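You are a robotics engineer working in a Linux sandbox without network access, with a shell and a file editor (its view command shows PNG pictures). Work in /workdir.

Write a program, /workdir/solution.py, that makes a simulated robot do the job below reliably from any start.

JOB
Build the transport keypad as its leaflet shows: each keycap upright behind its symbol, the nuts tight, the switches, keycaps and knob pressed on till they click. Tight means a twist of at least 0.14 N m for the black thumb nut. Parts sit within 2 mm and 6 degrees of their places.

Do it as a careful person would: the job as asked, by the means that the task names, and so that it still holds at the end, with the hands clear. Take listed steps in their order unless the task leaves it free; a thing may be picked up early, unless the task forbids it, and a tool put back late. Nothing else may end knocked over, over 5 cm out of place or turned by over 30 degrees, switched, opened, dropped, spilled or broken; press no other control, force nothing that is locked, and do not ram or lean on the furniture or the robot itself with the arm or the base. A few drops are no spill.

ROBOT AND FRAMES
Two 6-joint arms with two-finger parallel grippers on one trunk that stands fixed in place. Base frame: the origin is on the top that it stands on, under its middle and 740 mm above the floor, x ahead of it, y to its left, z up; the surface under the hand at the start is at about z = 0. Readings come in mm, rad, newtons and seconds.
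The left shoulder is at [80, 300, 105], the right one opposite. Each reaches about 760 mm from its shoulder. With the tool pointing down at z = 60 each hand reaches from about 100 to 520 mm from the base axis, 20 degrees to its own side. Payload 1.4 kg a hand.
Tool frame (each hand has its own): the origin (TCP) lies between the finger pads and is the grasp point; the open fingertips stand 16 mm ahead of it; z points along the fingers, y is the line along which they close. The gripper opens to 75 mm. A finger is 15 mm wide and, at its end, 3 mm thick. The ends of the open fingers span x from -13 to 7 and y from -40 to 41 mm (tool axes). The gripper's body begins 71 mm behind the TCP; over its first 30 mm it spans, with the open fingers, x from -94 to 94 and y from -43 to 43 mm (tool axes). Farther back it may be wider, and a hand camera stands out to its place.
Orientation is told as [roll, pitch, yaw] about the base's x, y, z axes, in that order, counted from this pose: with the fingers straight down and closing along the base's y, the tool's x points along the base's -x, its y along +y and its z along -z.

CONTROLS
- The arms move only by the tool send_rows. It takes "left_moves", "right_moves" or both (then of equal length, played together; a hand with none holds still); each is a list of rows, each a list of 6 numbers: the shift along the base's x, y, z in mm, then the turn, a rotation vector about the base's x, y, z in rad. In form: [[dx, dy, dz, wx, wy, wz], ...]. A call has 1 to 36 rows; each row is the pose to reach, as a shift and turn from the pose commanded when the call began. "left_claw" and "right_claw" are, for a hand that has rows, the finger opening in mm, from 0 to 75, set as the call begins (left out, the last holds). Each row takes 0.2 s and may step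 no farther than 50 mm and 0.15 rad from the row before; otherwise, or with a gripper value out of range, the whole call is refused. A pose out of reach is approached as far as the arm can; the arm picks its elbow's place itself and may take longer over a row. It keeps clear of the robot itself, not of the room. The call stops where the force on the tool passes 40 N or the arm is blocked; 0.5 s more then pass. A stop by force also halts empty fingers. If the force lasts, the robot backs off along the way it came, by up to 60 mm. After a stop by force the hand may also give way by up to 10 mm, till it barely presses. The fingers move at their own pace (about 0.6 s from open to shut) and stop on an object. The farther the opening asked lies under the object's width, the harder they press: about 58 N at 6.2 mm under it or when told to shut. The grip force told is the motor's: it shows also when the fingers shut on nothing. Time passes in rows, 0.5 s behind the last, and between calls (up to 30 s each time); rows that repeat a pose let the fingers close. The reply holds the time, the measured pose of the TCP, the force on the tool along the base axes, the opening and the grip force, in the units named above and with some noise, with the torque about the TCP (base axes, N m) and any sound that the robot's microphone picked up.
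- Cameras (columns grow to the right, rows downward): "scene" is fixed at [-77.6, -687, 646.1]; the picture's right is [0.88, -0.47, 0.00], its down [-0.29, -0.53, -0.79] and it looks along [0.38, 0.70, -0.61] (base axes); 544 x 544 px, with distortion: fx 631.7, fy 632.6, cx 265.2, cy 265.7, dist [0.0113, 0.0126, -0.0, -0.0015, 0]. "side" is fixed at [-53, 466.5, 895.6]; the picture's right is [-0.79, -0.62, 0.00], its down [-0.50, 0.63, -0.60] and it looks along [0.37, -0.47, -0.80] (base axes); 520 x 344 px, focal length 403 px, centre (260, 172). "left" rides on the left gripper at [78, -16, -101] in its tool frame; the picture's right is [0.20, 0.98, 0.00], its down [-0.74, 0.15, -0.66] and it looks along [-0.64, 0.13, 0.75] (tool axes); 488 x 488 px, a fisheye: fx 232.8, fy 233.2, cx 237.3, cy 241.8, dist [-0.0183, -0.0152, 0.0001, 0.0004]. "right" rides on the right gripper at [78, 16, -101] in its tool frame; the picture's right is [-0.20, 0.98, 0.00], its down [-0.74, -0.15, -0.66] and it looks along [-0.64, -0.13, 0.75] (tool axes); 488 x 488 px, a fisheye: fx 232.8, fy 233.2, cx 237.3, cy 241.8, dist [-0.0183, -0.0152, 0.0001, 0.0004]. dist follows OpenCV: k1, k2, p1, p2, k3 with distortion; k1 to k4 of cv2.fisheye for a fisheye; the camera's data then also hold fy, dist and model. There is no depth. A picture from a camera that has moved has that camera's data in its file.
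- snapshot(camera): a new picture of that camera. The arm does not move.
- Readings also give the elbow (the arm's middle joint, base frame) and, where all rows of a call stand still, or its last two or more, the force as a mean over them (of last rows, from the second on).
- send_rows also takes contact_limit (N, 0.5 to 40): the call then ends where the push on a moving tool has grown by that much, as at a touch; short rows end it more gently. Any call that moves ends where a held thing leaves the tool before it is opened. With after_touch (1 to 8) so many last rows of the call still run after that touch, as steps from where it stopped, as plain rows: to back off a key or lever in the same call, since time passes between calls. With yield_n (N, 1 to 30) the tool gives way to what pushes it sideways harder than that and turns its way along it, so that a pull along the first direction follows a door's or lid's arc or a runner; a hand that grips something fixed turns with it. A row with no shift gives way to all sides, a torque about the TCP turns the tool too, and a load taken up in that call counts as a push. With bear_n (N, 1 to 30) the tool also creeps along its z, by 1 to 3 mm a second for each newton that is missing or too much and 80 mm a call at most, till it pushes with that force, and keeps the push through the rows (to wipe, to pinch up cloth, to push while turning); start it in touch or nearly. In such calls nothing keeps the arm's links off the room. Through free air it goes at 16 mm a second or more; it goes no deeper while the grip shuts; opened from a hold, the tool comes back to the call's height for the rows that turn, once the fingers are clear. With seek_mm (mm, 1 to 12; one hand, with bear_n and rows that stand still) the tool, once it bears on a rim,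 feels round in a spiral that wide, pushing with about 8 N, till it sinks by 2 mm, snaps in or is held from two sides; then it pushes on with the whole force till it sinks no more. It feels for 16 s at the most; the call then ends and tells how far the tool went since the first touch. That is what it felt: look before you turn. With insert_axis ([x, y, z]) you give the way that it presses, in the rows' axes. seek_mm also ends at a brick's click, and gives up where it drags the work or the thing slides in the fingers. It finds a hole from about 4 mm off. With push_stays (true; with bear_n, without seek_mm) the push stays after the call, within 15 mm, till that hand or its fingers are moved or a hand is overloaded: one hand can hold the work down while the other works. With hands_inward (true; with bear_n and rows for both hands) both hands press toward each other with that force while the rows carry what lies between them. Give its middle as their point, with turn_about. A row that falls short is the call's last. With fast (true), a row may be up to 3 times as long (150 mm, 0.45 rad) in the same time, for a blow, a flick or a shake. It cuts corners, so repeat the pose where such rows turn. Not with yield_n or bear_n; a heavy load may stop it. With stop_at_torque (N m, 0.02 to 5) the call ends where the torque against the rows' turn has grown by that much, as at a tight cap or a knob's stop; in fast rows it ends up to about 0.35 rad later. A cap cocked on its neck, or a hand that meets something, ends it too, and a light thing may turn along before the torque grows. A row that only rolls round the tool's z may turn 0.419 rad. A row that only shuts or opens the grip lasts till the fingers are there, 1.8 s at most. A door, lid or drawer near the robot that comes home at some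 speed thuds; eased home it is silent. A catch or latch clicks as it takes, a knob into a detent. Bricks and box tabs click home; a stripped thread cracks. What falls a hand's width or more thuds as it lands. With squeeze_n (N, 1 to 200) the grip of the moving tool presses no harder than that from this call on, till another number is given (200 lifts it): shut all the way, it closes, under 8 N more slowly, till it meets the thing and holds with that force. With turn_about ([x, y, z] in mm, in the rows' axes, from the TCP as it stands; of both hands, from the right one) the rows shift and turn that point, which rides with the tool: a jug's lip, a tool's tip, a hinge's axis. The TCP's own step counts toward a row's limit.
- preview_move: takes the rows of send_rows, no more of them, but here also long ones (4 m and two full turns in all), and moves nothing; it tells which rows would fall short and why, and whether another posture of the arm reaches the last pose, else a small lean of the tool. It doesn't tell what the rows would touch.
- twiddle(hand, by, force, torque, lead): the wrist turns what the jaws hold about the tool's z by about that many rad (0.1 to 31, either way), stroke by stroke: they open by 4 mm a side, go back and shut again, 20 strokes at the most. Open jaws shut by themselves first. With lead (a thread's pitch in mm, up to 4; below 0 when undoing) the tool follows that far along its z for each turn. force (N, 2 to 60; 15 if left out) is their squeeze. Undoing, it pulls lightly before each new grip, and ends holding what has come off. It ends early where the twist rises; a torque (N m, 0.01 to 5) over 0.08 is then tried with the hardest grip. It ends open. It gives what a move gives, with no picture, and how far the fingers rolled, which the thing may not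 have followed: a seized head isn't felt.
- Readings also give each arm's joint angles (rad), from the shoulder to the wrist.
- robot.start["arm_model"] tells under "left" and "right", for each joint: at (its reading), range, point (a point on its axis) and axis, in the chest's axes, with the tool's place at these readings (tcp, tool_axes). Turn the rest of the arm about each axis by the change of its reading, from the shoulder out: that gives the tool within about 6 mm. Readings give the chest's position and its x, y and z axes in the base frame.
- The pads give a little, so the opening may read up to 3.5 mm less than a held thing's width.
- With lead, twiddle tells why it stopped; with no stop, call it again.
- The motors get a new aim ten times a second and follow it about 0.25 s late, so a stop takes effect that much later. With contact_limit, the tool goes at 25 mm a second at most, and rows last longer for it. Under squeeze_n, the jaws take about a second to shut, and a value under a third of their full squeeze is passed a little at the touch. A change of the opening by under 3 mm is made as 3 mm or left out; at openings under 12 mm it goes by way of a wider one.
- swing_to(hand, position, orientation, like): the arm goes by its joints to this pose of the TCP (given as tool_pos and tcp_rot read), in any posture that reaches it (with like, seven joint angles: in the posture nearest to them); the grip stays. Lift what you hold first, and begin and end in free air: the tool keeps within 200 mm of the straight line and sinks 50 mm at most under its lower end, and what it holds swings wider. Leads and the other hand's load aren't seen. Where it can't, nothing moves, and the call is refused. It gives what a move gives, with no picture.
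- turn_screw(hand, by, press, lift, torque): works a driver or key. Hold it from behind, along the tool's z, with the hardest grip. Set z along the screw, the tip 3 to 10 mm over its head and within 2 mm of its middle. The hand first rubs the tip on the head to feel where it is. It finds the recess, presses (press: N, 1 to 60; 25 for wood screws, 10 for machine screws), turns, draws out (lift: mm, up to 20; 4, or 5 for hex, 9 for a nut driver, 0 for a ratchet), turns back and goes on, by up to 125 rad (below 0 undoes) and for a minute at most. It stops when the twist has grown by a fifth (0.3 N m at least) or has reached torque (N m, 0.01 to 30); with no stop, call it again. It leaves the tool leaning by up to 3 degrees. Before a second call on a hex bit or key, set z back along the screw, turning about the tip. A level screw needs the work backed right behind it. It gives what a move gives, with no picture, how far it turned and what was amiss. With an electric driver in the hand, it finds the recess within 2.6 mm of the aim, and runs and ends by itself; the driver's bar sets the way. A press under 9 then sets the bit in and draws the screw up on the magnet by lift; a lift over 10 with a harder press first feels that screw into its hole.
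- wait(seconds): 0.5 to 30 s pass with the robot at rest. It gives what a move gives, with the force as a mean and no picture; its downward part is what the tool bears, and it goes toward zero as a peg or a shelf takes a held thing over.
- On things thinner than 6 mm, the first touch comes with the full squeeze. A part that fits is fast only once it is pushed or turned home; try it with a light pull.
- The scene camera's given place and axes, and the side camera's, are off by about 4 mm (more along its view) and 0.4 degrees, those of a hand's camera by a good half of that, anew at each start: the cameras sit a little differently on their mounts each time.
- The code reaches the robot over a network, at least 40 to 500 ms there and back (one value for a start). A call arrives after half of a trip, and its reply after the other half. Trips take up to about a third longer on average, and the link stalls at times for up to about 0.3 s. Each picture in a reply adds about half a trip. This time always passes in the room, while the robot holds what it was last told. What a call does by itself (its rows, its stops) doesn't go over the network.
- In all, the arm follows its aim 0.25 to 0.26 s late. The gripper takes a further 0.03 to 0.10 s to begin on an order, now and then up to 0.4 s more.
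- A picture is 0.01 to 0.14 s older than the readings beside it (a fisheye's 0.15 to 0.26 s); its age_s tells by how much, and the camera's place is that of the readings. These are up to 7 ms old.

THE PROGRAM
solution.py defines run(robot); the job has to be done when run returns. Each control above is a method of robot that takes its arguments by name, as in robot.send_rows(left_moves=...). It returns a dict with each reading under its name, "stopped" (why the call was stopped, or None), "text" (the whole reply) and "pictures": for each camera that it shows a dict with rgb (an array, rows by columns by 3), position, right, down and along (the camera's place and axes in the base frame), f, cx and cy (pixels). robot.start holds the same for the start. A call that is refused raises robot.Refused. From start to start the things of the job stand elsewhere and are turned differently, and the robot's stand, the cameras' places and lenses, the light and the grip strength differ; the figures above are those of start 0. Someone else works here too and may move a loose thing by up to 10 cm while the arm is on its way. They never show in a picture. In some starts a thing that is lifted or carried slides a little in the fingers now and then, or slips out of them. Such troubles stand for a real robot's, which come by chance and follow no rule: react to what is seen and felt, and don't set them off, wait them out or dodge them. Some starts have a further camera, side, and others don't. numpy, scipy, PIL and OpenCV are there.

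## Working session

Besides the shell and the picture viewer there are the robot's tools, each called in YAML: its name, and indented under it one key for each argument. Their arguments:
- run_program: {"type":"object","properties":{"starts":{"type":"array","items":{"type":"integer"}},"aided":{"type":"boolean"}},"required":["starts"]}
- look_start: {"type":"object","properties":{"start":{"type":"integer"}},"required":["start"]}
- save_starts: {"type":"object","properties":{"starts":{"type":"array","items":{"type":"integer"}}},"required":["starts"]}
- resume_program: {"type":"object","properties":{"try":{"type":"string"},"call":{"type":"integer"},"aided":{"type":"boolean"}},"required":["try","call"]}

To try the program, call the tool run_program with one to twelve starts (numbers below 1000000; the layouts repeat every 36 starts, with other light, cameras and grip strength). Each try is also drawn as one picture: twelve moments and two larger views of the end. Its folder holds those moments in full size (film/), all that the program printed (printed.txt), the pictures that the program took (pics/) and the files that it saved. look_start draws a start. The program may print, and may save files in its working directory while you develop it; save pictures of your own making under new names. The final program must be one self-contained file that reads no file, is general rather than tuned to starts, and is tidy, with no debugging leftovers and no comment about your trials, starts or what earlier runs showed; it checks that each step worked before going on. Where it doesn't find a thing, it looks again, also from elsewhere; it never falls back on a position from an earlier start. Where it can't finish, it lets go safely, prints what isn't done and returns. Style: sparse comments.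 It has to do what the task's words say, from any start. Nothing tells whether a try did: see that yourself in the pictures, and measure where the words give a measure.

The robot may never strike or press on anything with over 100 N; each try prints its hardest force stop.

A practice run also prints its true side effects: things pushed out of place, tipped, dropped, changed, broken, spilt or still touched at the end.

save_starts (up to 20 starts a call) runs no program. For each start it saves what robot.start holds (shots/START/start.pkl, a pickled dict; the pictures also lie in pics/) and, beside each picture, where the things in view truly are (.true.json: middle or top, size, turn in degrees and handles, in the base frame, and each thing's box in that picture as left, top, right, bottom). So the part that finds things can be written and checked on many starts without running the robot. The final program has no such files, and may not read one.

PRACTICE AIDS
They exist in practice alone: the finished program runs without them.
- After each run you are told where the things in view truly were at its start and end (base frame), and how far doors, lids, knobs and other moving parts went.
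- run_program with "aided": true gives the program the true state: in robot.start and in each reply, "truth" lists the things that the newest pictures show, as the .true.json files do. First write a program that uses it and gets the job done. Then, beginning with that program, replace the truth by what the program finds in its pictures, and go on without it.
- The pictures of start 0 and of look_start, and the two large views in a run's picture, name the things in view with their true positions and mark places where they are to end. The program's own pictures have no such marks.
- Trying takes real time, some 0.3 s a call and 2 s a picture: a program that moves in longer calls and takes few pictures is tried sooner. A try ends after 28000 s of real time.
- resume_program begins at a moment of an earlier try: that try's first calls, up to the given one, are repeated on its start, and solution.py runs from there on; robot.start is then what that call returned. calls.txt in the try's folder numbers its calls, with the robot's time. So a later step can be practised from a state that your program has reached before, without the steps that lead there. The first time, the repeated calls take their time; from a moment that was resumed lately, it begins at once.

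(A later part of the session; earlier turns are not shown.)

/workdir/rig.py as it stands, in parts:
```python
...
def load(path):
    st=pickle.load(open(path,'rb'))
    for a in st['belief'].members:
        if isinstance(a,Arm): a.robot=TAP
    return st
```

View /workdir/v/a.png

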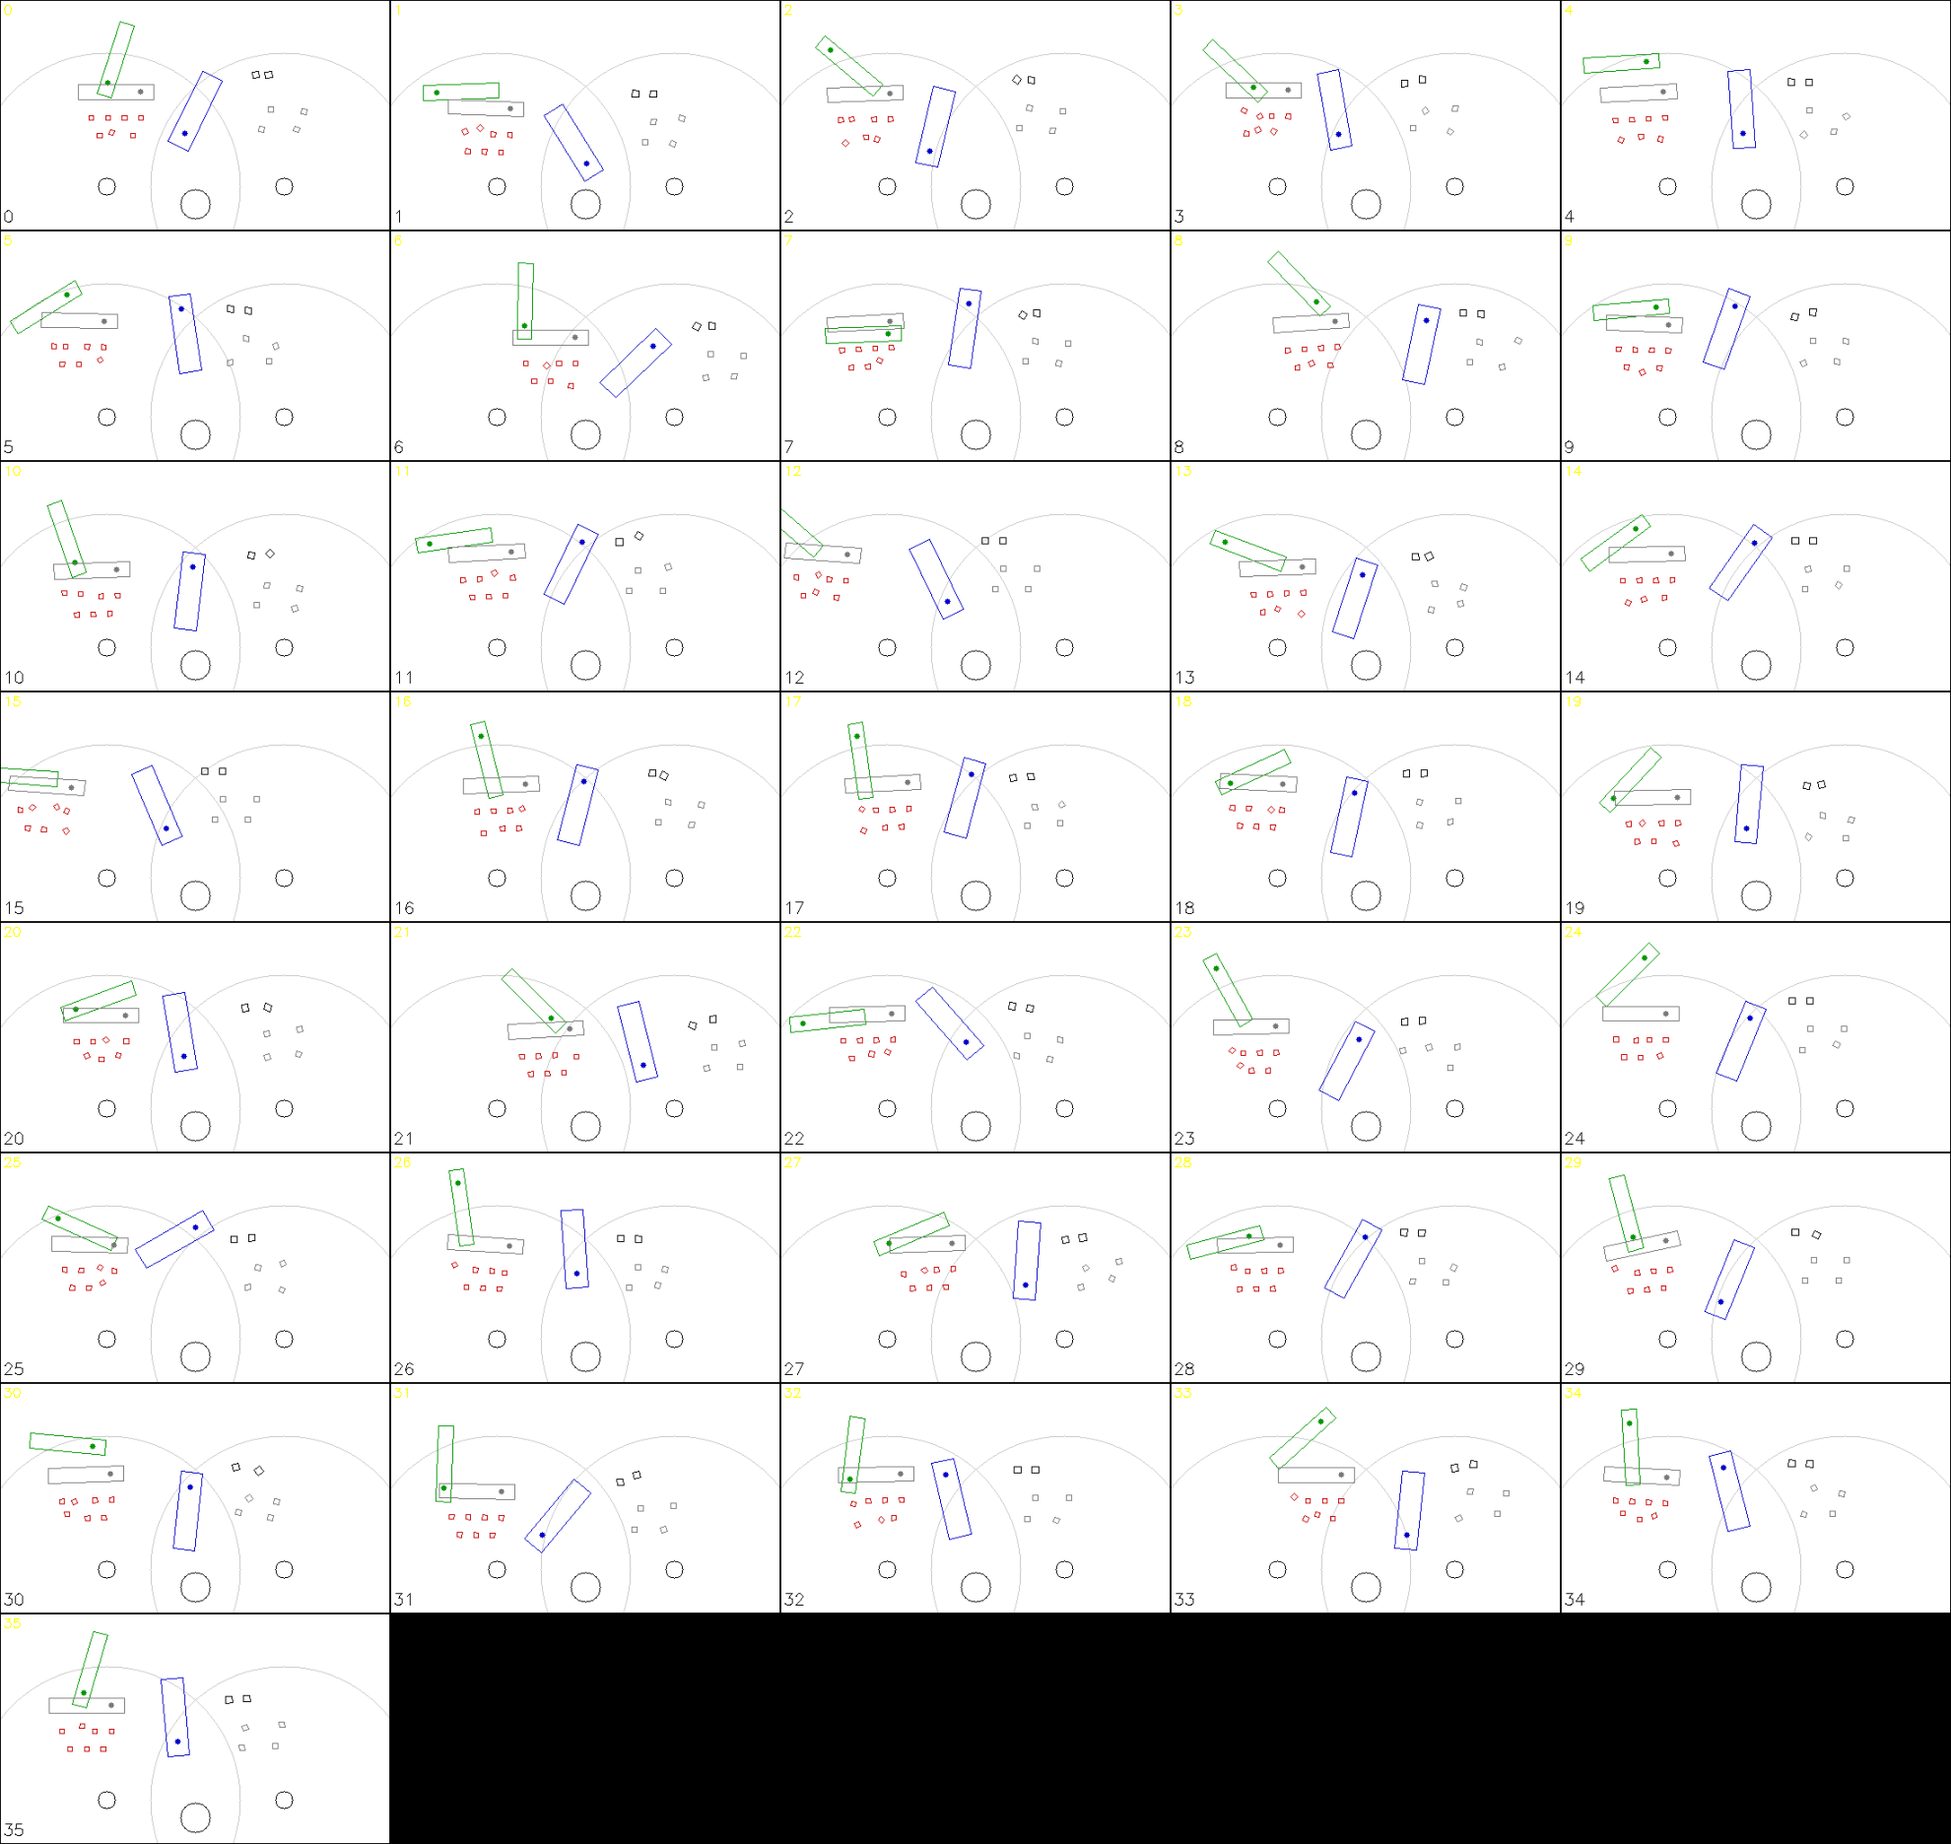

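```bash
cd /workdir && cat test_c.py; ls runs | head -50; grep -v "  fit" runs/014*/out.txt | cut -c1-190 | head -90
```

```text
import sys; sys.path.insert(0,'/workdir')
from rig import *
START=int(os.getcwd().split('start')[-1]) if 'start' in os.getcwd() else 0
def run(robot):
  robot=tap(robot);say(os.getcwd())
  try:
    ST=load(f'/workdir/runs/011_start{START}/'+('c2' if START==0 else 'c1')+'.pkl')
    b,L,R,th=ST['belief'],ST['L'],ST['R'],ST['th']
    base,tray,rack,plate,board=th[:5];nuts=th[5:7];sw=th[7:14];caps=th[14:21];knob=th[21]
    def look(a,*ts):
        v=View(a,th);return [v.see(t) for t in ts]
    def lower(arm,part,seat,entry,end,span=0,across=.5):
        G=lambda z:base.pose@at(z=z)@seat@inv(part.T)
        arm.settle(G(entry+3),across,1.5,span)
        z=arm.miss(G(0))[1]
        while True:
            z-=2.5
            arm.steer(G(z),(.9,.9,0));off=untwist(inv(base.pose@seat)@part.pose)*D6;say('   off',off,'aim z %.1f'%z)
            if off[2]-z>9 or z<end-6: return z
    if START==0:
        nut=nuts[0];a0,a1=np.pi+2.45,np.pi-1.05
        G=lambda a,z:base.pose@down(-115,0,z+TIP+5,a)
        def roll(a,b_,z,n): return [R.as_read(G(x,z)) for x in np.linspace(a,b_,n+1)[1:]]
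        R.press(G(np.pi-.6,31))
        nut.put(at(-115,0,32.5),(.1,.1,2,.005,.005,.001),base);h=32.5;a=np.pi-.6
        for k in range(19):
            R.steer(R.pose);R.send([R.aim]*3+roll(a,a0,h,9)+roll(a0,a0,h,1),claw=31,fast=True)
            if k%2==0:
                b.loosen(nut.slot,(0,0,1,0,0,0));b.loosen(base.slot,(1,1,0,0,0,.01));look(R,base,plate,nut);say('nut',nut.T[:3,3],'base',untwist(base.pose)*D6)
            R.settle(G(a0,h),1.5,1.5,tries=2)
            R.stay(4,claw=0,squeeze_n=12 if k<16 else 20)
            for x,y in((a0,a0-1.2),(a0-1.2,a1)):
                ok=R.send(roll(x,y,h-2,5 if x==a0 else 9),fast=True,stop_at_torque=.2)
                if not ok: break
            a=yaw_of(inv(base.pose)@R.pose@se3(DOWN,(0,0,0)));a=np.pi+wrap(a-np.pi)
            P=inv(base.pose)@R.pose;say('stroke',k,P[:3,3]-(-115,0,TIP+5),'turned %.2f'%(a0-a));h=max(27,h-.8*(a0-a)/6.28)
        R.stay(3,claw=34);R.move(up(R.pose,40))
    else:
        def fit_on(arm,part,g,seat,entry,claw,*see):
            arm.move(up(arm.pose,30),up(part.pose@g,25),claw=claw,hold=2);look(arm,part)
            arm.move(up(part.pose@g,1),step=10);arm.settle(part.pose@g,.7,.7);look(arm,part)
            arm.stay(6,claw=0,squeeze_n=40)
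            T=inv(arm.pose)@part.pose;say('in hand',untwist(g@T)*D6);T=se3(inv(g)[:3,:3],(T[0,3],0,T[2,3]));part.put(T,(.6,.6,.5,.01,.01,.01),arm)
            arm.move(up(arm.pose,45),base.pose@at(z=entry+8)@seat@inv(part.T),hold=2);look(arm,part,base,plate,*see)
            say('in hand',untwist(g@part.T)*D6)
            z=lower(arm,part,seat,entry,0);look(arm,part)
            while z>-50:
                z-=5;arm.steer(base.pose@at(z=z)@seat@inv(part.T),(0,0,0));say('   off',untwist(inv(base.pose@seat)@part.pose)*D6,'aim z %.1f'%z)
                if 'click' in arm.reply['text']: break
            arm.press(base.pose@at(z=-2)@seat@inv(part.T));say('   off',untwist(inv(base.pose@seat)@part.pose)*D6)
            arm.steer(arm.pose);arm.stay(3,claw=claw);part.put(seat,(1,1,3,.02,.02,.05),base)
            arm.move(up(arm.pose,25),hold=2);look(arm,base,plate,part);say('on base',part.kind,untwist(inv(seat)@part.T)*D6)
        for i in range(3):
            fit_on(L,sw[i],down(0,0,TIP+(6,7,5.5)[i]),at(KEYS[2+i],0,22,np.pi),5,30)
        L.move(up(L.pose,30),down(300,300,100))
        save('c3',ST)
        for i in range(2):
            fit_on(R,caps[2+i],down(0,0,TIP+2.5,(0,np.pi/2)[i]),at(KEYS[2+i],0,33,np.pi-(0,np.pi/2)[i]),4,32,sw[i])
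        knob.T=at(*knob.T[:3,3])
        fit_on(R,knob,down(0,0,TIP+5),at(ENCODER,0,29,np.pi+1),10,44,board)
        R.move(up(R.pose,30))
    save('end',ST)
  finally: finish()
002_start1
004_start0
005_start0
006_start14
007_start0
008_start0
009_start0
010_start0
010_start14
011_start0
011_start36
011_start72
012_start0
013_start36
014_start0
014_start108
014_start144
014_start180
014_start36
014_start72
015_start37
015_start39
015_start42
015_start43
015_start44
015_start48
015_start51
015_start54
015_start57
015_start58
015_start61
015_start69
runs/014_start0/out.txt:[0 t0] fingers 0.8736142804150515
runs/014_start0/out.txt:[0 t0] fingers 0.8681107663226002
runs/014_start0/out.txt:[1 t1] l send 3  [400.4 290.3  99.6] yaw-0.1 tilt0.5 F [ 2.62 -0.02  0.75] Tz -0.01 w 74.9 0.1
runs/014_start0/out.txt:[3 t5] l send 7  [289.14 289.21  70.64] yaw0.4 tilt0.5 F [2.   0.06 0.69] Tz 0.01 w 74.9 0.0
runs/014_start0/out.txt:[5 t10] l send 14  [260.22 298.86  54.89] yaw79.5 tilt0.6 F [ 1.87 -0.22  0.54] Tz -0.01 w 74.9 0.0
runs/014_start0/out.txt:[7 t16] l send 23  [248.85 270.66  54.39] yaw-68.3 tilt0.2 F [-0.1  0.1  0.4] Tz 0.0 w 74.9 0.0
runs/014_start0/out.txt:[9 t22] l send 15  [277.35 219.82  49.09] yaw16.9 tilt0.1 F [-1.65  0.11 -0.22] Tz 0.01 w 74.9 0.1
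runs/014_start0/out.txt:[11 t25] r send 5  [ 351.4 -279.6  120. ] yaw0.0 tilt0.3 F [ 2.56 -0.27  0.93] Tz 0.03 w 74.9 0.0
runs/014_start0/out.txt:[13 t28] r send 6  [ 299.52 -299.27   61.12] yaw0.1 tilt0.6 F [2.46 0.11 0.62] Tz 0.0 w 74.9 0.1
runs/014_start0/out.txt:[15 t32] r send 13  [ 299.14 -332.63   48.95] yaw73.8 tilt0.5 F [ 0.06  0.28 -0.02] Tz -0.01 w 74.9 0.2
runs/014_start0/out.txt:[17 t38] r send 24  [ 299.11 -271.61   49.24] yaw-74.7 tilt0.7 F [ 0.03  0.43 -0.18] Tz -0.01 w 74.9 0.0
runs/014_start0/out.txt:[19 t41] r send 10  [ 419.23 -227.41   54.65] yaw-28.7 tilt0.4 F [-3.41 -0.92 -0.88] Tz -0.02 w 74.9 0.1
runs/014_start0/out.txt:[21 t45] r send 17  [ 432.53 -230.26   51.87] yaw68.8 tilt0.8 F [-1.71 -0.41 -0.05] Tz -0.02 w 74.9 0.1
runs/014_start0/out.txt:[23 t48] r send 7  [ 403.96 -340.32   48.1 ] yaw46.5 tilt1.4 F [ 3.1 -0.2  0.2] Tz -0.01 w 74.9 0.0
runs/014_start0/out.txt:[25 t53] r send 17  [ 404.15 -339.65   52.5 ] yaw-57.2 tilt0.6 F [ 1.97 -0.23  0.18] Tz 0.02 w 74.9 0.2
runs/014_start0/out.txt:[27 t57] r send 12 {'right_claw': 32.0} [ 313.25 -367.29   54.1 ] yaw-4.5 tilt0.2 F [ 1.86 -0.44  0.31] Tz 0.0 w 32.5 0.0
runs/014_start0/out.txt:[29 t59] r send 5  [ 313.92 -367.29   32.19] yaw-4.1 tilt0.7 F [-0.2  0.1  0.4] Tz -0.03 w 32.5 0.0
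runs/014_start0/out.txt:[30 t59] r send 1  [ 312.65 -367.13   26.22] yaw-4.3 tilt0.4 F [ 0.6 -0.2  2.3] Tz 0.02 w 32.5 0.0
runs/014_start0/out.txt:[32 t62] r send 6 {'squeeze_n': 5, 'right_claw': 0.0} [ 311.5  -367.21   22.47] yaw-4.4 tilt0.3 F [-0.38  0.38 -0.04] Tz -0.01 w 17.5 7.1
runs/014_start0/out.txt:[34 t64] r send 4 {'squeeze_n': 20, 'right_claw': 0.0} [ 311.51 -367.15   22.43] yaw-4.5 tilt0.3 F [-0.01 -0.05 -0.09] Tz -0.02 w 17.1 17.2
runs/014_start0/out.txt:[35 t66] r send 4 {'squeeze_n': 30, 'right_claw': 0.0} [ 311.51 -367.15   22.43] yaw-4.5 tilt0.3 F [-0.08 -0.04 -0.08] Tz -0.02 w 17.1 27.4
runs/014_start0/out.txt:[36 t67] r send 4 {'squeeze_n': 45, 'right_claw': 0.0} [ 311.51 -367.15   22.43] yaw-4.5 tilt0.3 F [0.13 0.03 0.27] Tz -0.05 w 16.8 51.5
runs/014_start0/out.txt:[37 t68] r send 4 {'squeeze_n': 58, 'right_claw': 0.0} [ 311.51 -367.15   22.43] yaw-4.5 tilt0.3 F [0.1  0.31 0.23] Tz 0.01 w 16.8 51.2
runs/014_start0/out.txt:[38 t69] r send 2  [ 308.86 -367.02   28.17] yaw-4.3 tilt1.1 F [-2.   0.1 -1. ] Tz 0.07 w 16.8 51.0
runs/014_start0/out.txt:[40 t71] r send 2  [ 313.78 -367.76   26.7 ] yaw-4.4 tilt0.3 F [ 1.6 -0.5  0.6] Tz 0.04 w 16.8 51.1
runs/014_start0/out.txt:[41 t72] r send 3 {'right_claw': 32.0} [ 313.13 -367.27   27.  ] yaw-4.4 tilt0.2 F [-0.24  0.09 -0.59] Tz 0.02 w 31.8 0.0
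runs/014_start0/out.txt:[42 t74] r send 6 {'right_claw': 32.0} [ 316.61 -314.43   48.57] yaw-4.2 tilt0.5 F [ 2.07 -0.18  0.15] Tz 0.02 w 31.8 0.1
runs/014_start0/out.txt:[44 t76] r send 5  [ 317.71 -313.07   29.84] yaw-4.1 tilt0.6 F [-0.4 -0.7  0.8] Tz 0.03 w 31.8 0.1
runs/014_start0/out.txt:[45 t77] r send 1  [ 315.53 -312.28   23.93] yaw-3.5 tilt0.3 F [0.9 0.3 0. ] Tz -0.01 w 31.8 0.1
runs/014_start0/out.txt:[46 t78] r send 1  [ 315.26 -312.26   22.51] yaw-3.6 tilt0.4 F [-1.  -0.8 -0.5] Tz -0.02 w 31.8 0.0
runs/014_start0/out.txt:[47 t78] r send 1  [ 317.44 -312.75   25.32] yaw-3.8 tilt0.2 F [ 3.  -0.3 -0.7] Tz 0.04 w 31.8 0.0
runs/014_start0/out.txt:[48 t79] r send 1  [ 317.32 -312.08   25.19] yaw-3.8 tilt0.2 F [ 4.   0.6 -0.2] Tz -0.02 w 31.8 0.1
runs/014_start0/out.txt:[49 t80] r send 1  [ 316.82 -311.82   24.87] yaw-3.6 tilt0.3 F [2.8 0.1 0. ] Tz -0.01 w 31.8 0.1
runs/014_start0/out.txt:[51 t83] r send 6 {'squeeze_n': 5, 'right_claw': 0.0} [ 316.79 -311.69   25.31] yaw-4.0 tilt0.2 F [0.75 0.1  1.72] Tz 0.03 w 17.1 6.9
runs/014_start0/out.txt:[53 t85] r send 4 {'squeeze_n': 20, 'right_claw': 0.0} [ 316.87 -311.97   25.31] yaw-4.1 tilt0.1 F [1.38 0.25 0.83] Tz -0.03 w 16.8 16.6
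runs/014_start0/out.txt:[54 t86] r send 4 {'squeeze_n': 30, 'right_claw': 0.0} [ 316.87 -312.01   25.31] yaw-4.1 tilt0.1 F [1.04 0.24 0.47] Tz -0.04 w 16.4 27.9
runs/014_start0/out.txt:[55 t88] r send 4 {'squeeze_n': 45, 'right_claw': 0.0} [ 316.79 -311.88   25.3 ] yaw-4.1 tilt0.1 F [1.2  0.01 0.58] Tz 0.0 w 16.1 53.6
runs/014_start0/out.txt:[56 t89] r send 4 {'squeeze_n': 58, 'right_claw': 0.0} [ 316.79 -311.88   25.3 ] yaw-4.1 tilt0.1 F [ 1.06 -0.16  0.52] Tz -0.01 w 16.1 54.0
runs/014_start0/out.txt:[57 t90] r send 2  [ 313.64 -311.36   35.14] yaw-4.1 tilt0.7 F [-0.1 -0.5 -0.5] Tz 0.03 w 16.1 53.4
runs/014_start0/out.txt:[59 t92] r send 2  [ 316.13 -311.09   27.05] yaw-4.1 tilt0.5 F [-2.9  0.1 -0.7] Tz -0.01 w 16.1 53.8
runs/014_start0/out.txt:[60 t93] r send 3 {'right_claw': 32.0} [ 315.82 -311.27   27.19] yaw-4.0 tilt0.4 F [ 0.32 -0.03 -0.03] Tz 0.02 w 32.2 0.1
runs/014_start0/out.txt:[61 t95] r send 6 {'right_claw': 32.0} [ 320.   -258.02   52.75] yaw-4.0 tilt0.3 F [-2.42 -0.75 -1.  ] Tz -0.01 w 32.2 0.1
runs/014_start0/out.txt:[63 t97] r send 5  [ 321.63 -258.     32.13] yaw-4.0 tilt0.4 F [-0.1  0.2  1.1] Tz 0.01 w 32.2 0.1
runs/014_start0/out.txt:[64 t98] r send 1  [ 319.68 -258.1    29.13] yaw-4.1 tilt0.2 F [-0.1 -0.7  1.5] Tz -0.02 w 32.2 0.2
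runs/014_start0/out.txt:[66 t100] r send 6 {'squeeze_n': 5, 'right_claw': 0.0} [ 318.13 -256.98   27.3 ] yaw-4.1 tilt0.4 F [-0.37 -0.19  0.02] Tz -0.03 w 16.4 7.0
runs/014_start0/out.txt:[68 t102] r send 4 {'squeeze_n': 20, 'right_claw': 0.0} [ 318.34 -256.97   27.2 ] yaw-4.1 tilt0.4 F [-0.02 -0.02  0.3 ] Tz 0.0 w 15.7 15.6
runs/014_start0/out.txt:[69 t104] r send 4 {'squeeze_n': 30, 'right_claw': 0.0} [ 318.32 -257.01   27.3 ] yaw-4.0 tilt0.4 F [ 0.19  0.04 -0.12] Tz -0.01 w 15.7 27.0
runs/014_start0/out.txt:[70 t105] r send 4 {'squeeze_n': 45, 'right_claw': 0.0} [ 318.32 -257.01   27.3 ] yaw-4.0 tilt0.4 F [ 0.14 -0.07  0.12] Tz 0.0 w 15.4 57.5
runs/014_start0/out.txt:[71 t106] r send 4 {'squeeze_n': 58, 'right_claw': 0.0} [ 318.32 -257.01   27.3 ] yaw-4.0 tilt0.4 F [ 0.08 -0.12  0.23] Tz -0.02 w 15.4 58.3
runs/014_start0/out.txt:[72 t107] r send 2  [ 315.96 -257.     35.66] yaw-4.0 tilt1.1 F [ 0.3 -0.6 -1.3] Tz -0.01 w 15.4 58.0
runs/014_start0/out.txt:[74 t109] r send 2  [ 321.25 -256.31   30.81] yaw-3.9 tilt0.2 F [2.8 0.6 0.8] Tz 0.04 w 15.4 58.3
runs/014_start0/out.txt:[75 t110] r send 3 {'right_claw': 32.0} [ 320.95 -256.62   30.64] yaw-3.7 tilt0.2 F [ 0.72 -0.19  0.36] Tz -0.02 w 32.5 0.1
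runs/014_start0/out.txt:[76 t111] r send 2  [ 320.43 -256.77   58.07] yaw-3.8 tilt0.3 F [-3.1 -0.2 -0.4] Tz 0.02 w 32.5 0.1
runs/014_start108/out.txt:[0 t0] fingers 0.895345283125436
runs/014_start108/out.txt:[0 t0] fingers 0.8715770981470503
runs/014_start108/out.txt:[1 t1] l send 3  [399.2 289.7  99.4] yaw-0.1 tilt0.6 F [ 2.02 -0.02  0.84] Tz -0.04 w 74.9 0.0
runs/014_start108/out.txt:[3 t5] l send 7  [290.4  288.78  70.48] yaw0.4 tilt0.6 F [2.48 0.03 0.56] Tz 0.02 w 74.9 0.1
runs/014_start108/out.txt:[5 t10] l send 14  [260.13 299.7   53.97] yaw79.7 tilt0.6 F [1.77 0.19 0.18] Tz 0.0 w 74.9 0.1
runs/014_start108/out.txt:[7 t15] l send 23  [249.27 271.48  55.3 ] yaw-68.0 tilt0.1 F [ 0.21  0.24 -0.7 ] Tz 0.01 w 74.9 0.0
runs/014_start108/out.txt:[9 t20] l send 15  [277.61 219.38  50.11] yaw16.8 tilt0.2 F [-1.6   0.11 -0.67] Tz 0.01 w 74.9 0.0
runs/014_start108/out.txt:[11 t23] r send 5  [ 350.6 -281.3  119.2] yaw-0.0 tilt0.7 F [ 2.17 -0.3   0.71] Tz 0.04 w 74.9 0.0
runs/014_start108/out.txt:[13 t26] r send 6  [ 300.57 -299.95   59.62] yaw0.2 tilt0.4 F [2.31 0.23 0.4 ] Tz 0.0 w 74.9 0.0
runs/014_start108/out.txt:[15 t29] r send 13  [ 300.04 -330.94   50.2 ] yaw73.6 tilt0.5 F [ 0.31 -0.14  0.16] Tz 0.0 w 74.9 0.1
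runs/014_start108/out.txt:[17 t36] r send 24  [ 299.09 -271.27   49.5 ] yaw-74.4 tilt0.6 F [-0.11  0.29  0.07] Tz -0.01 w 74.9 0.1
runs/014_start108/out.txt:[19 t39] r send 10  [ 420.55 -229.93   56.15] yaw-29.0 tilt0.7 F [-1.54 -0.32 -0.64] Tz 0.01 w 74.9 0.1
runs/014_start108/out.txt:[21 t43] r send 17  [ 431.94 -229.63   52.26] yaw68.9 tilt0.8 F [-0.57 -0.71 -0.49] Tz -0.01 w 74.9 0.0
runs/014_start108/out.txt:[23 t47] r send 7  [ 405.1  -337.25   49.01] yaw46.7 tilt1.0 F [3.51 0.39 0.49] Tz -0.01 w 74.9 0.0
runs/014_start108/out.txt:[25 t52] r send 17  [ 404.37 -340.59   53.56] yaw-57.0 tilt0.3 F [-1.16  0.38 -0.68] Tz -0.01 w 74.9 0.1
runs/014_start108/out.txt:[27 t55] r send 12 {'right_claw': 32.0} [ 313.38 -365.93   51.86] yaw-4.1 tilt0.2 F [ 2.01 -0.26  0.2 ] Tz -0.03 w 31.7 0.0
runs/014_start108/out.txt:[29 t57] r send 5  [ 313.74 -367.25   32.25] yaw-4.2 tilt0.9 F [0.2 0.1 0.8] Tz -0.01 w 31.7 0.0
runs/014_start108/out.txt:[30 t58] r send 1  [ 311.62 -367.59   26.07] yaw-3.9 tilt0.3 F [1.2 0.  0.4] Tz 0.0 w 31.7 0.1
runs/014_start108/out.txt:[31 t59] r send 1  [ 309.38 -367.76   23.59] yaw-3.9 tilt0.8 F [-0.1 -0.1 -0.5] Tz 0.0 w 31.7 0.1
runs/014_start108/out.txt:[32 t60] r send 1  [ 313.51 -367.7    25.72] yaw-4.1 tilt0.2 F [ 3.2 -0.5  0.4] Tz -0.01 w 31.7 0.1
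runs/014_start108/out.txt:[33 t60] r send 1  [ 313.45 -366.85   26.18] yaw-4.2 tilt0.2 F [0.1 0.3 0.1] Tz 0.0 w 31.7 0.0
runs/014_start108/out.txt:[34 t61] r send 1  [ 313.2  -367.03   26.1 ] yaw-3.7 tilt0.1 F [ 2.4 -0.2 -0.8] Tz -0.03 w 31.7 0.1
runs/014_start108/out.txt:[36 t64] r send 6 {'squeeze_n': 25, 'right_claw': 0.0} [ 312.47 -366.68   26.41] yaw-3.6 tilt0.4 F [ 0.19 -0.09 -0.27] Tz -0.02 w 16.2 23.0
runs/014_start108/out.txt:[38 t66] r send 4 {'squeeze_n': 30, 'right_claw': 0.0} [ 312.08 -366.59   26.53] yaw-3.7 tilt0.4 F [0.   0.04 0.08] Tz 0.0 w 16.2 28.1
runs/014_start108/out.txt:[39 t67] r send 4 {'squeeze_n': 45, 'right_claw': 0.0} [ 312.08 -366.61   26.56] yaw-3.7 tilt0.4 F [ 0.08  0.08 -0.09] Tz 0.01 w 15.8 55.6
runs/014_start108/out.txt:[40 t68] r send 4 {'squeeze_n': 58, 'right_claw': 0.0} [ 312.08 -366.61   26.56] yaw-3.7 tilt0.4 F [ 0.09  0.1  -0.26] Tz -0.04 w 15.8 55.1
runs/014_start108/out.txt:[41 t69] r send 2  [ 309.48 -366.23   36.14] yaw-3.5 tilt0.6 F [-0.7  0.5 -0.8] Tz -0.03 w 15.8 55.2
runs/014_start108/out.txt:[43 t71] r send 2  [ 314.76 -366.08   33.19] yaw-3.9 tilt1.1 F [-0.4 -0.6  1.3] Tz 0.02 w 15.8 55.2
runs/014_start108/out.txt:[44 t72] r send 3 {'right_claw': 32.0} [ 315.01 -366.8    32.82] yaw-4.0 tilt1.2 F [ 0.58 -0.03  0.45] Tz -0.02 w 32.0 0.0
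runs/014_start108/out.txt:[45 t74] r send 6 {'right_claw': 32.0} [ 312.68 -313.9    46.41] yaw-4.0 tilt0.8 F [ 0.68 -0.83  0.16] Tz 0.0 w 32.0 0.1
runs/014_start108/out.txt:[47 t76] r send 5  [ 318.82 -313.76   29.47] yaw-3.9 tilt0.8 F [ 0.1  0.  -0.1] Tz 0.07 w 32.0 0.1
runs/014_start108/out.txt:[48 t76] r send 1  [ 315.41 -312.23   23.28] yaw-4.4 tilt0.5 F [ 0.1 -0.1 -0.4] Tz -0.03 w 32.0 0.0
runs/014_start108/out.txt:[49 t77] r send 1  [ 315.53 -310.95   23.3 ] yaw-3.8 tilt0.5 F [-4.   0.5 -0.3] Tz 0.01 w 32.0 0.0
runs/014_start108/out.txt:[50 t78] r send 1  [ 316.7  -311.74   23.7 ] yaw-4.2 tilt0.2 F [ 0.3 -0.2  0.2] Tz 0.0 w 32.0 0.1
runs/014_start108/out.txt:[51 t79] r send 1  [ 316.59 -310.86   23.99] yaw-4.1 tilt0.5 F [-0.8  0.2 -2.1] Tz -0.05 w 32.0 0.0
runs/014_start108/out.txt:[52 t80] r send 1  [ 316.95 -312.2    24.43] yaw-4.1 tilt0.2 F [ 0.2  0.3 -0.4] Tz 0.0 w 32.0 0.1
runs/014_start108/out.txt:[54 t82] r send 6 {'squeeze_n': 25, 'right_claw': 0.0} [ 316.78 -312.17   24.85] yaw-4.0 tilt0.1 F [ 0.71 -0.07 -0.16] Tz -0.02 w 17.3 21.2
```

```bash
cd /workdir && python3 - <<'E'
import pickle
C=pickle.load(open('runs/013_start36/calls.pkl','rb'))
ks=set()
for k,kw,r in C: ks|=set(r)
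print(ks)
for i,(k,kw,r) in enumerate(C):
    if r.get('heard'): print(i,repr(r['heard']),r['left_force'],r['right_force'])
print(C[5][2]['text'])
E
grep -n -B14 -A3 snap runs/013_start36/out.txt | grep -v "  fit" | cut -c1-150 | head -42; cat solution.py | head -40
```

```text
{'time', 'right_force', 'right_joint angles', 'right_width', 'left_mean force', 'right_tool_pos', 'left_tcp_rot', 'pictures', 'left_force', 'taken', 'left_joint angles', 'left_tool_pos', 'right_tcp_rot', 'stopped', 'left_elbow', "left joints allow a turn about the tool's z of", 'left_width', 'right_ft_torque', 'right_elbow', 'chest axes', 'right_grip_force', 'right_mean force', 'arm_model', "right joints allow a turn about the tool's z of", 'chest position', 'left_grip_force', 'left_ft_torque', 'heard', 'text'}
30 'snap' [0.7, -0.9, 12.1] [0.4, 0.3, -0.1]
64 'snap' [-0.1, -0.5, 11.3] [0.4, -0.2, 0.7]
97 'snap' [-1.8, 2.6, 7.3] [0.2, 0.1, -0.5]
time: 125.3
left_tool_pos: [290.4, 352.7, 30.8]
left_tcp_rot: [0.03, 0.033, -0.045]
left_force: [0.1, 0.5, 0.1]
left_ft_torque: [0.0, 0.0, 0.0]
left_width: 29.5
left_grip_force: 0.0
left_joint angles: [-0.162, 0.124, 0.0, 2.084, 0.96, 1.606, -0.206]
left_elbow: [111.9, 308.0, 367.0]
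right_tool_pos: [300.3, -299.5, 129.7]
right_tcp_rot: [0.01, -0.005, -0.049]
right_force: [0.2, 0.8, -0.2]
right_ft_torque: [-0.02, -0.04, -0.02]
right_width: 54.5
right_grip_force: 0.1
right_joint angles: [-0.012, 0.04, 0.0, 1.765, 1.33, 1.56, 0.038]
right_elbow: [90.9, -300.1, 368.9]
left joints allow a turn about the tool's z of: [1.92, -2.443]
chest position: [0.0, 0.1, 104.9]
chest axes: [[1.0, 0.0, 0.0], [0.0, 1.0, 0.0], [0.0, 0.0, 1.0]]
30-[22 t143]    off [ 0.01 -0.37  3.35 -0.09 -0.02 -0.08] aim z 0.1
31-[23 t144] l send 1  [311.46 -14.34  48.4 ] yaw-0.2 tilt0.9 F [ 4.6 -3.9  2.3] Tz -0.02 w 13.0 34.3
32-[23 t144]    off [-0.13 -0.7   3.71 -0.74 -0.52 -0.04] aim z -2.4
33-[24 t144] l send 1  [311.14 -13.92  47.19] yaw-0.3 tilt0.6 F [-3.4  3.4  1.4] Tz -0.01 w 13.0 33.9
34-[24 t144]    off [-0.51 -0.14  2.51 -0.39 -0.36 -0.13] aim z -4.9
35-[25 t145] l send 1  [311.75 -13.6   46.88] yaw-0.4 tilt0.3 F [-3.9  4.7  1.2] Tz 0.06 w 13.0 34.5
36-[25 t145]    off [ 0.01  0.25  2.21 -0.21 -0.14 -0.2 ] aim z -7.4
38-[27 t146] l send 1  [311.93 -13.89  46.99] yaw-0.4 tilt0.4 F [-0.3 -0.9  6.1] Tz 0.01 w 13.0 34.0
39-[27 t146]    off [ 0.12 -0.16  2.37 -0.33 -0.35 -0.15] aim z -12.4
40-[28 t147] l send 1  [311.7  -14.55  46.64] yaw-0.1 tilt0.6 F [-0.2 -0.3  7. ] Tz 0.0 w 13.0 34.4
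41-[28 t147]    off [-0.27 -0.89  2.04 -0.51  0.05  0.17] aim z -17.4
42-[29 t148] l send 1  [311.83 -14.71  46.11] yaw-0.1 tilt0.4 F [-2.8  4.1  7.9] Tz -0.01 w 13.0 34.1
43-[29 t148]    off [-0.13 -0.99  1.51 -0.33  0.05  0.13] aim z -22.4
44:[30 t148] l send 1  [311.58 -14.54  45.37] yaw-0.2 tilt0.4 F [ 0.7 -0.9 12.1] Tz 0.02 w 13.0 34.2 heard: snap
45-[30 t148]    off [-0.39 -0.81  0.76 -0.32  0.06  0.04] aim z -27.4
46-[31 t149] l send 1  [311.46 -14.69  44.94] yaw-0.2 tilt0.5 F [-0.6  1.4 12.7] Tz 0.01 w 13.0 34.1
47-[31 t149]    off [-0.56 -0.95  0.34 -0.32  0.17  0.03] aim z -32.4
--
85-[56 t177]    off [-0.13  0.06  6.73  0.02  0.09 -0.07] aim z 4.7
86-[57 t178] l send 1  [287.96 -13.72  51.22] yaw-0.6 tilt0.2 F [ 1.2 -1.6  3.8] Tz -0.03 w 13.0 38.0
87-[57 t178]    off [-0.27 -0.3   6.79 -0.09  0.03 -0.15] aim z 2.2
88-[58 t178] l send 1  [287.97 -13.48  51.34] yaw-0.5 tilt0.3 F [ 1.2 -1.2  3.4] Tz 0.01 w 13.0 38.5
89-[58 t178]    off [-0.16 -0.17  6.9  -0.35 -0.21 -0.07] aim z -0.3
90-[59 t179] l send 1  [287.72 -13.35  51.11] yaw-0.5 tilt0.2 F [ 0.6 -1.6  5.7] Tz -0.03 w 13.0 38.2
91-[59 t179]    off [-0.45 -0.04  6.67 -0.33 -0.11 -0.07] aim z -2.8
93-[61 t180] l send 1  [287.54 -13.17  50.95] yaw-0.4 tilt0.5 F [-1.3  1.6  6.1] Tz 0.05 w 13.0 37.7
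94-[61 t180]    off [-0.47  0.05  6.55 -0.68 -0.46  0.06] aim z -7.8
95-[62 t181] l send 1  [287.38 -13.42  50.49] yaw-0.5 tilt0.3 F [-0.8  0.6  7.6] Tz 0.0 w 13.0 38.0
96-[62 t181]    off [-0.64 -0.12  6.09 -0.49 -0.43 -0.  ] aim z -12.8
97-[63 t182] l send 1  [287.83 -13.46  49.24] yaw-0.4 tilt0.3 F [-1.9  3.2  3.1] Tz 0.01 w 13.0 37.8
98-[63 t182]    off [-0.31 -0.15  4.84 -0.45 -0.13  0.09] aim z -17.8
99:[64 t182] l send 1  [287.78 -13.15  45.41] yaw-0.3 tilt0.6 F [-0.1 -0.5 11.3] Tz 0.01 w 13.0 38.0 heard: snap
100-[64 t182]    off [-0.53  0.32  1.02 -0.04  0.31  0.11] aim z -22.8
101-[65 t183] l send 1  [287.09 -13.44  45.37] yaw-0.3 tilt0.5 F [ 1.5 -0.5 14.9] Tz -0.02 w 13.0 38.0
102-[65 t183]    off [-1.18 -0.06  0.98 -0.27  0.21  0.18] aim z -27.8
--
140-[89 t209]    off [ 0.54  0.31  4.91  0.32 -0.08 -0.01] aim z 5.1
141-[90 t210] l send 1  [263.61 -12.88  45.99] yaw-0.3 tilt0.1 F [ 2.5 -0.7  2. ] Tz -0.03 w 13.0 39.6
142-[90 t210]    off [ 0.01  0.16  2.96 -0.02 -0.14  0.08] aim z 2.6
143-[91 t211] l send 1  [263.19 -13.09  45.68] yaw-0.3 tilt0.1 F [-0.6  2.8  3.5] Tz -0.06 w 13.0 38.7
144-[91 t211]    off [-0.43 -0.05  2.65 -0.01 -0.09  0.01] aim z 0.1
145-[92 t212] l send 1  [264.28 -12.43  45.4 ] yaw-0.2 tilt0.1 F [-1.7  3.6  3.2] Tz 0.04 w 13.0 39.4
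import sys; sys.path.insert(0,'/workdir')
from rig import *
def run(robot):
    b=Belief();out=[]
    for name,s in(('left',1),('right',-1)):
        a=Arm(robot,b,name);pics=[dict(reply={k:v for k,v in robot.start.items() if k!='pictures'},pic=robot.start['pictures'][name],play=a.play.copy())]
        for sw,r,z,roll in((30,260,150,0),(-15,260,150,0),(-55,260,150,0),(-50,310,130,75),(-10,310,130,-75),(35,310,130,-75),(0,290,100,0)):
            a.move(from_stance(name,np.array([s*sw*DEG,r,z+61,0,0,s*roll*DEG])),hold=2)
            r=robot.snapshot(camera=name);pics.append(dict(reply={k:v for k,v in a.reply.items() if k!='pictures'},pic=r['pictures'][name],play=a.play.copy()))
        a.move(from_stance(name,np.array([s*30*DEG,260,210,0,0,0])))
        out.append(pics)
    pickle.dump(out,open('survey.pkl','wb'))
```

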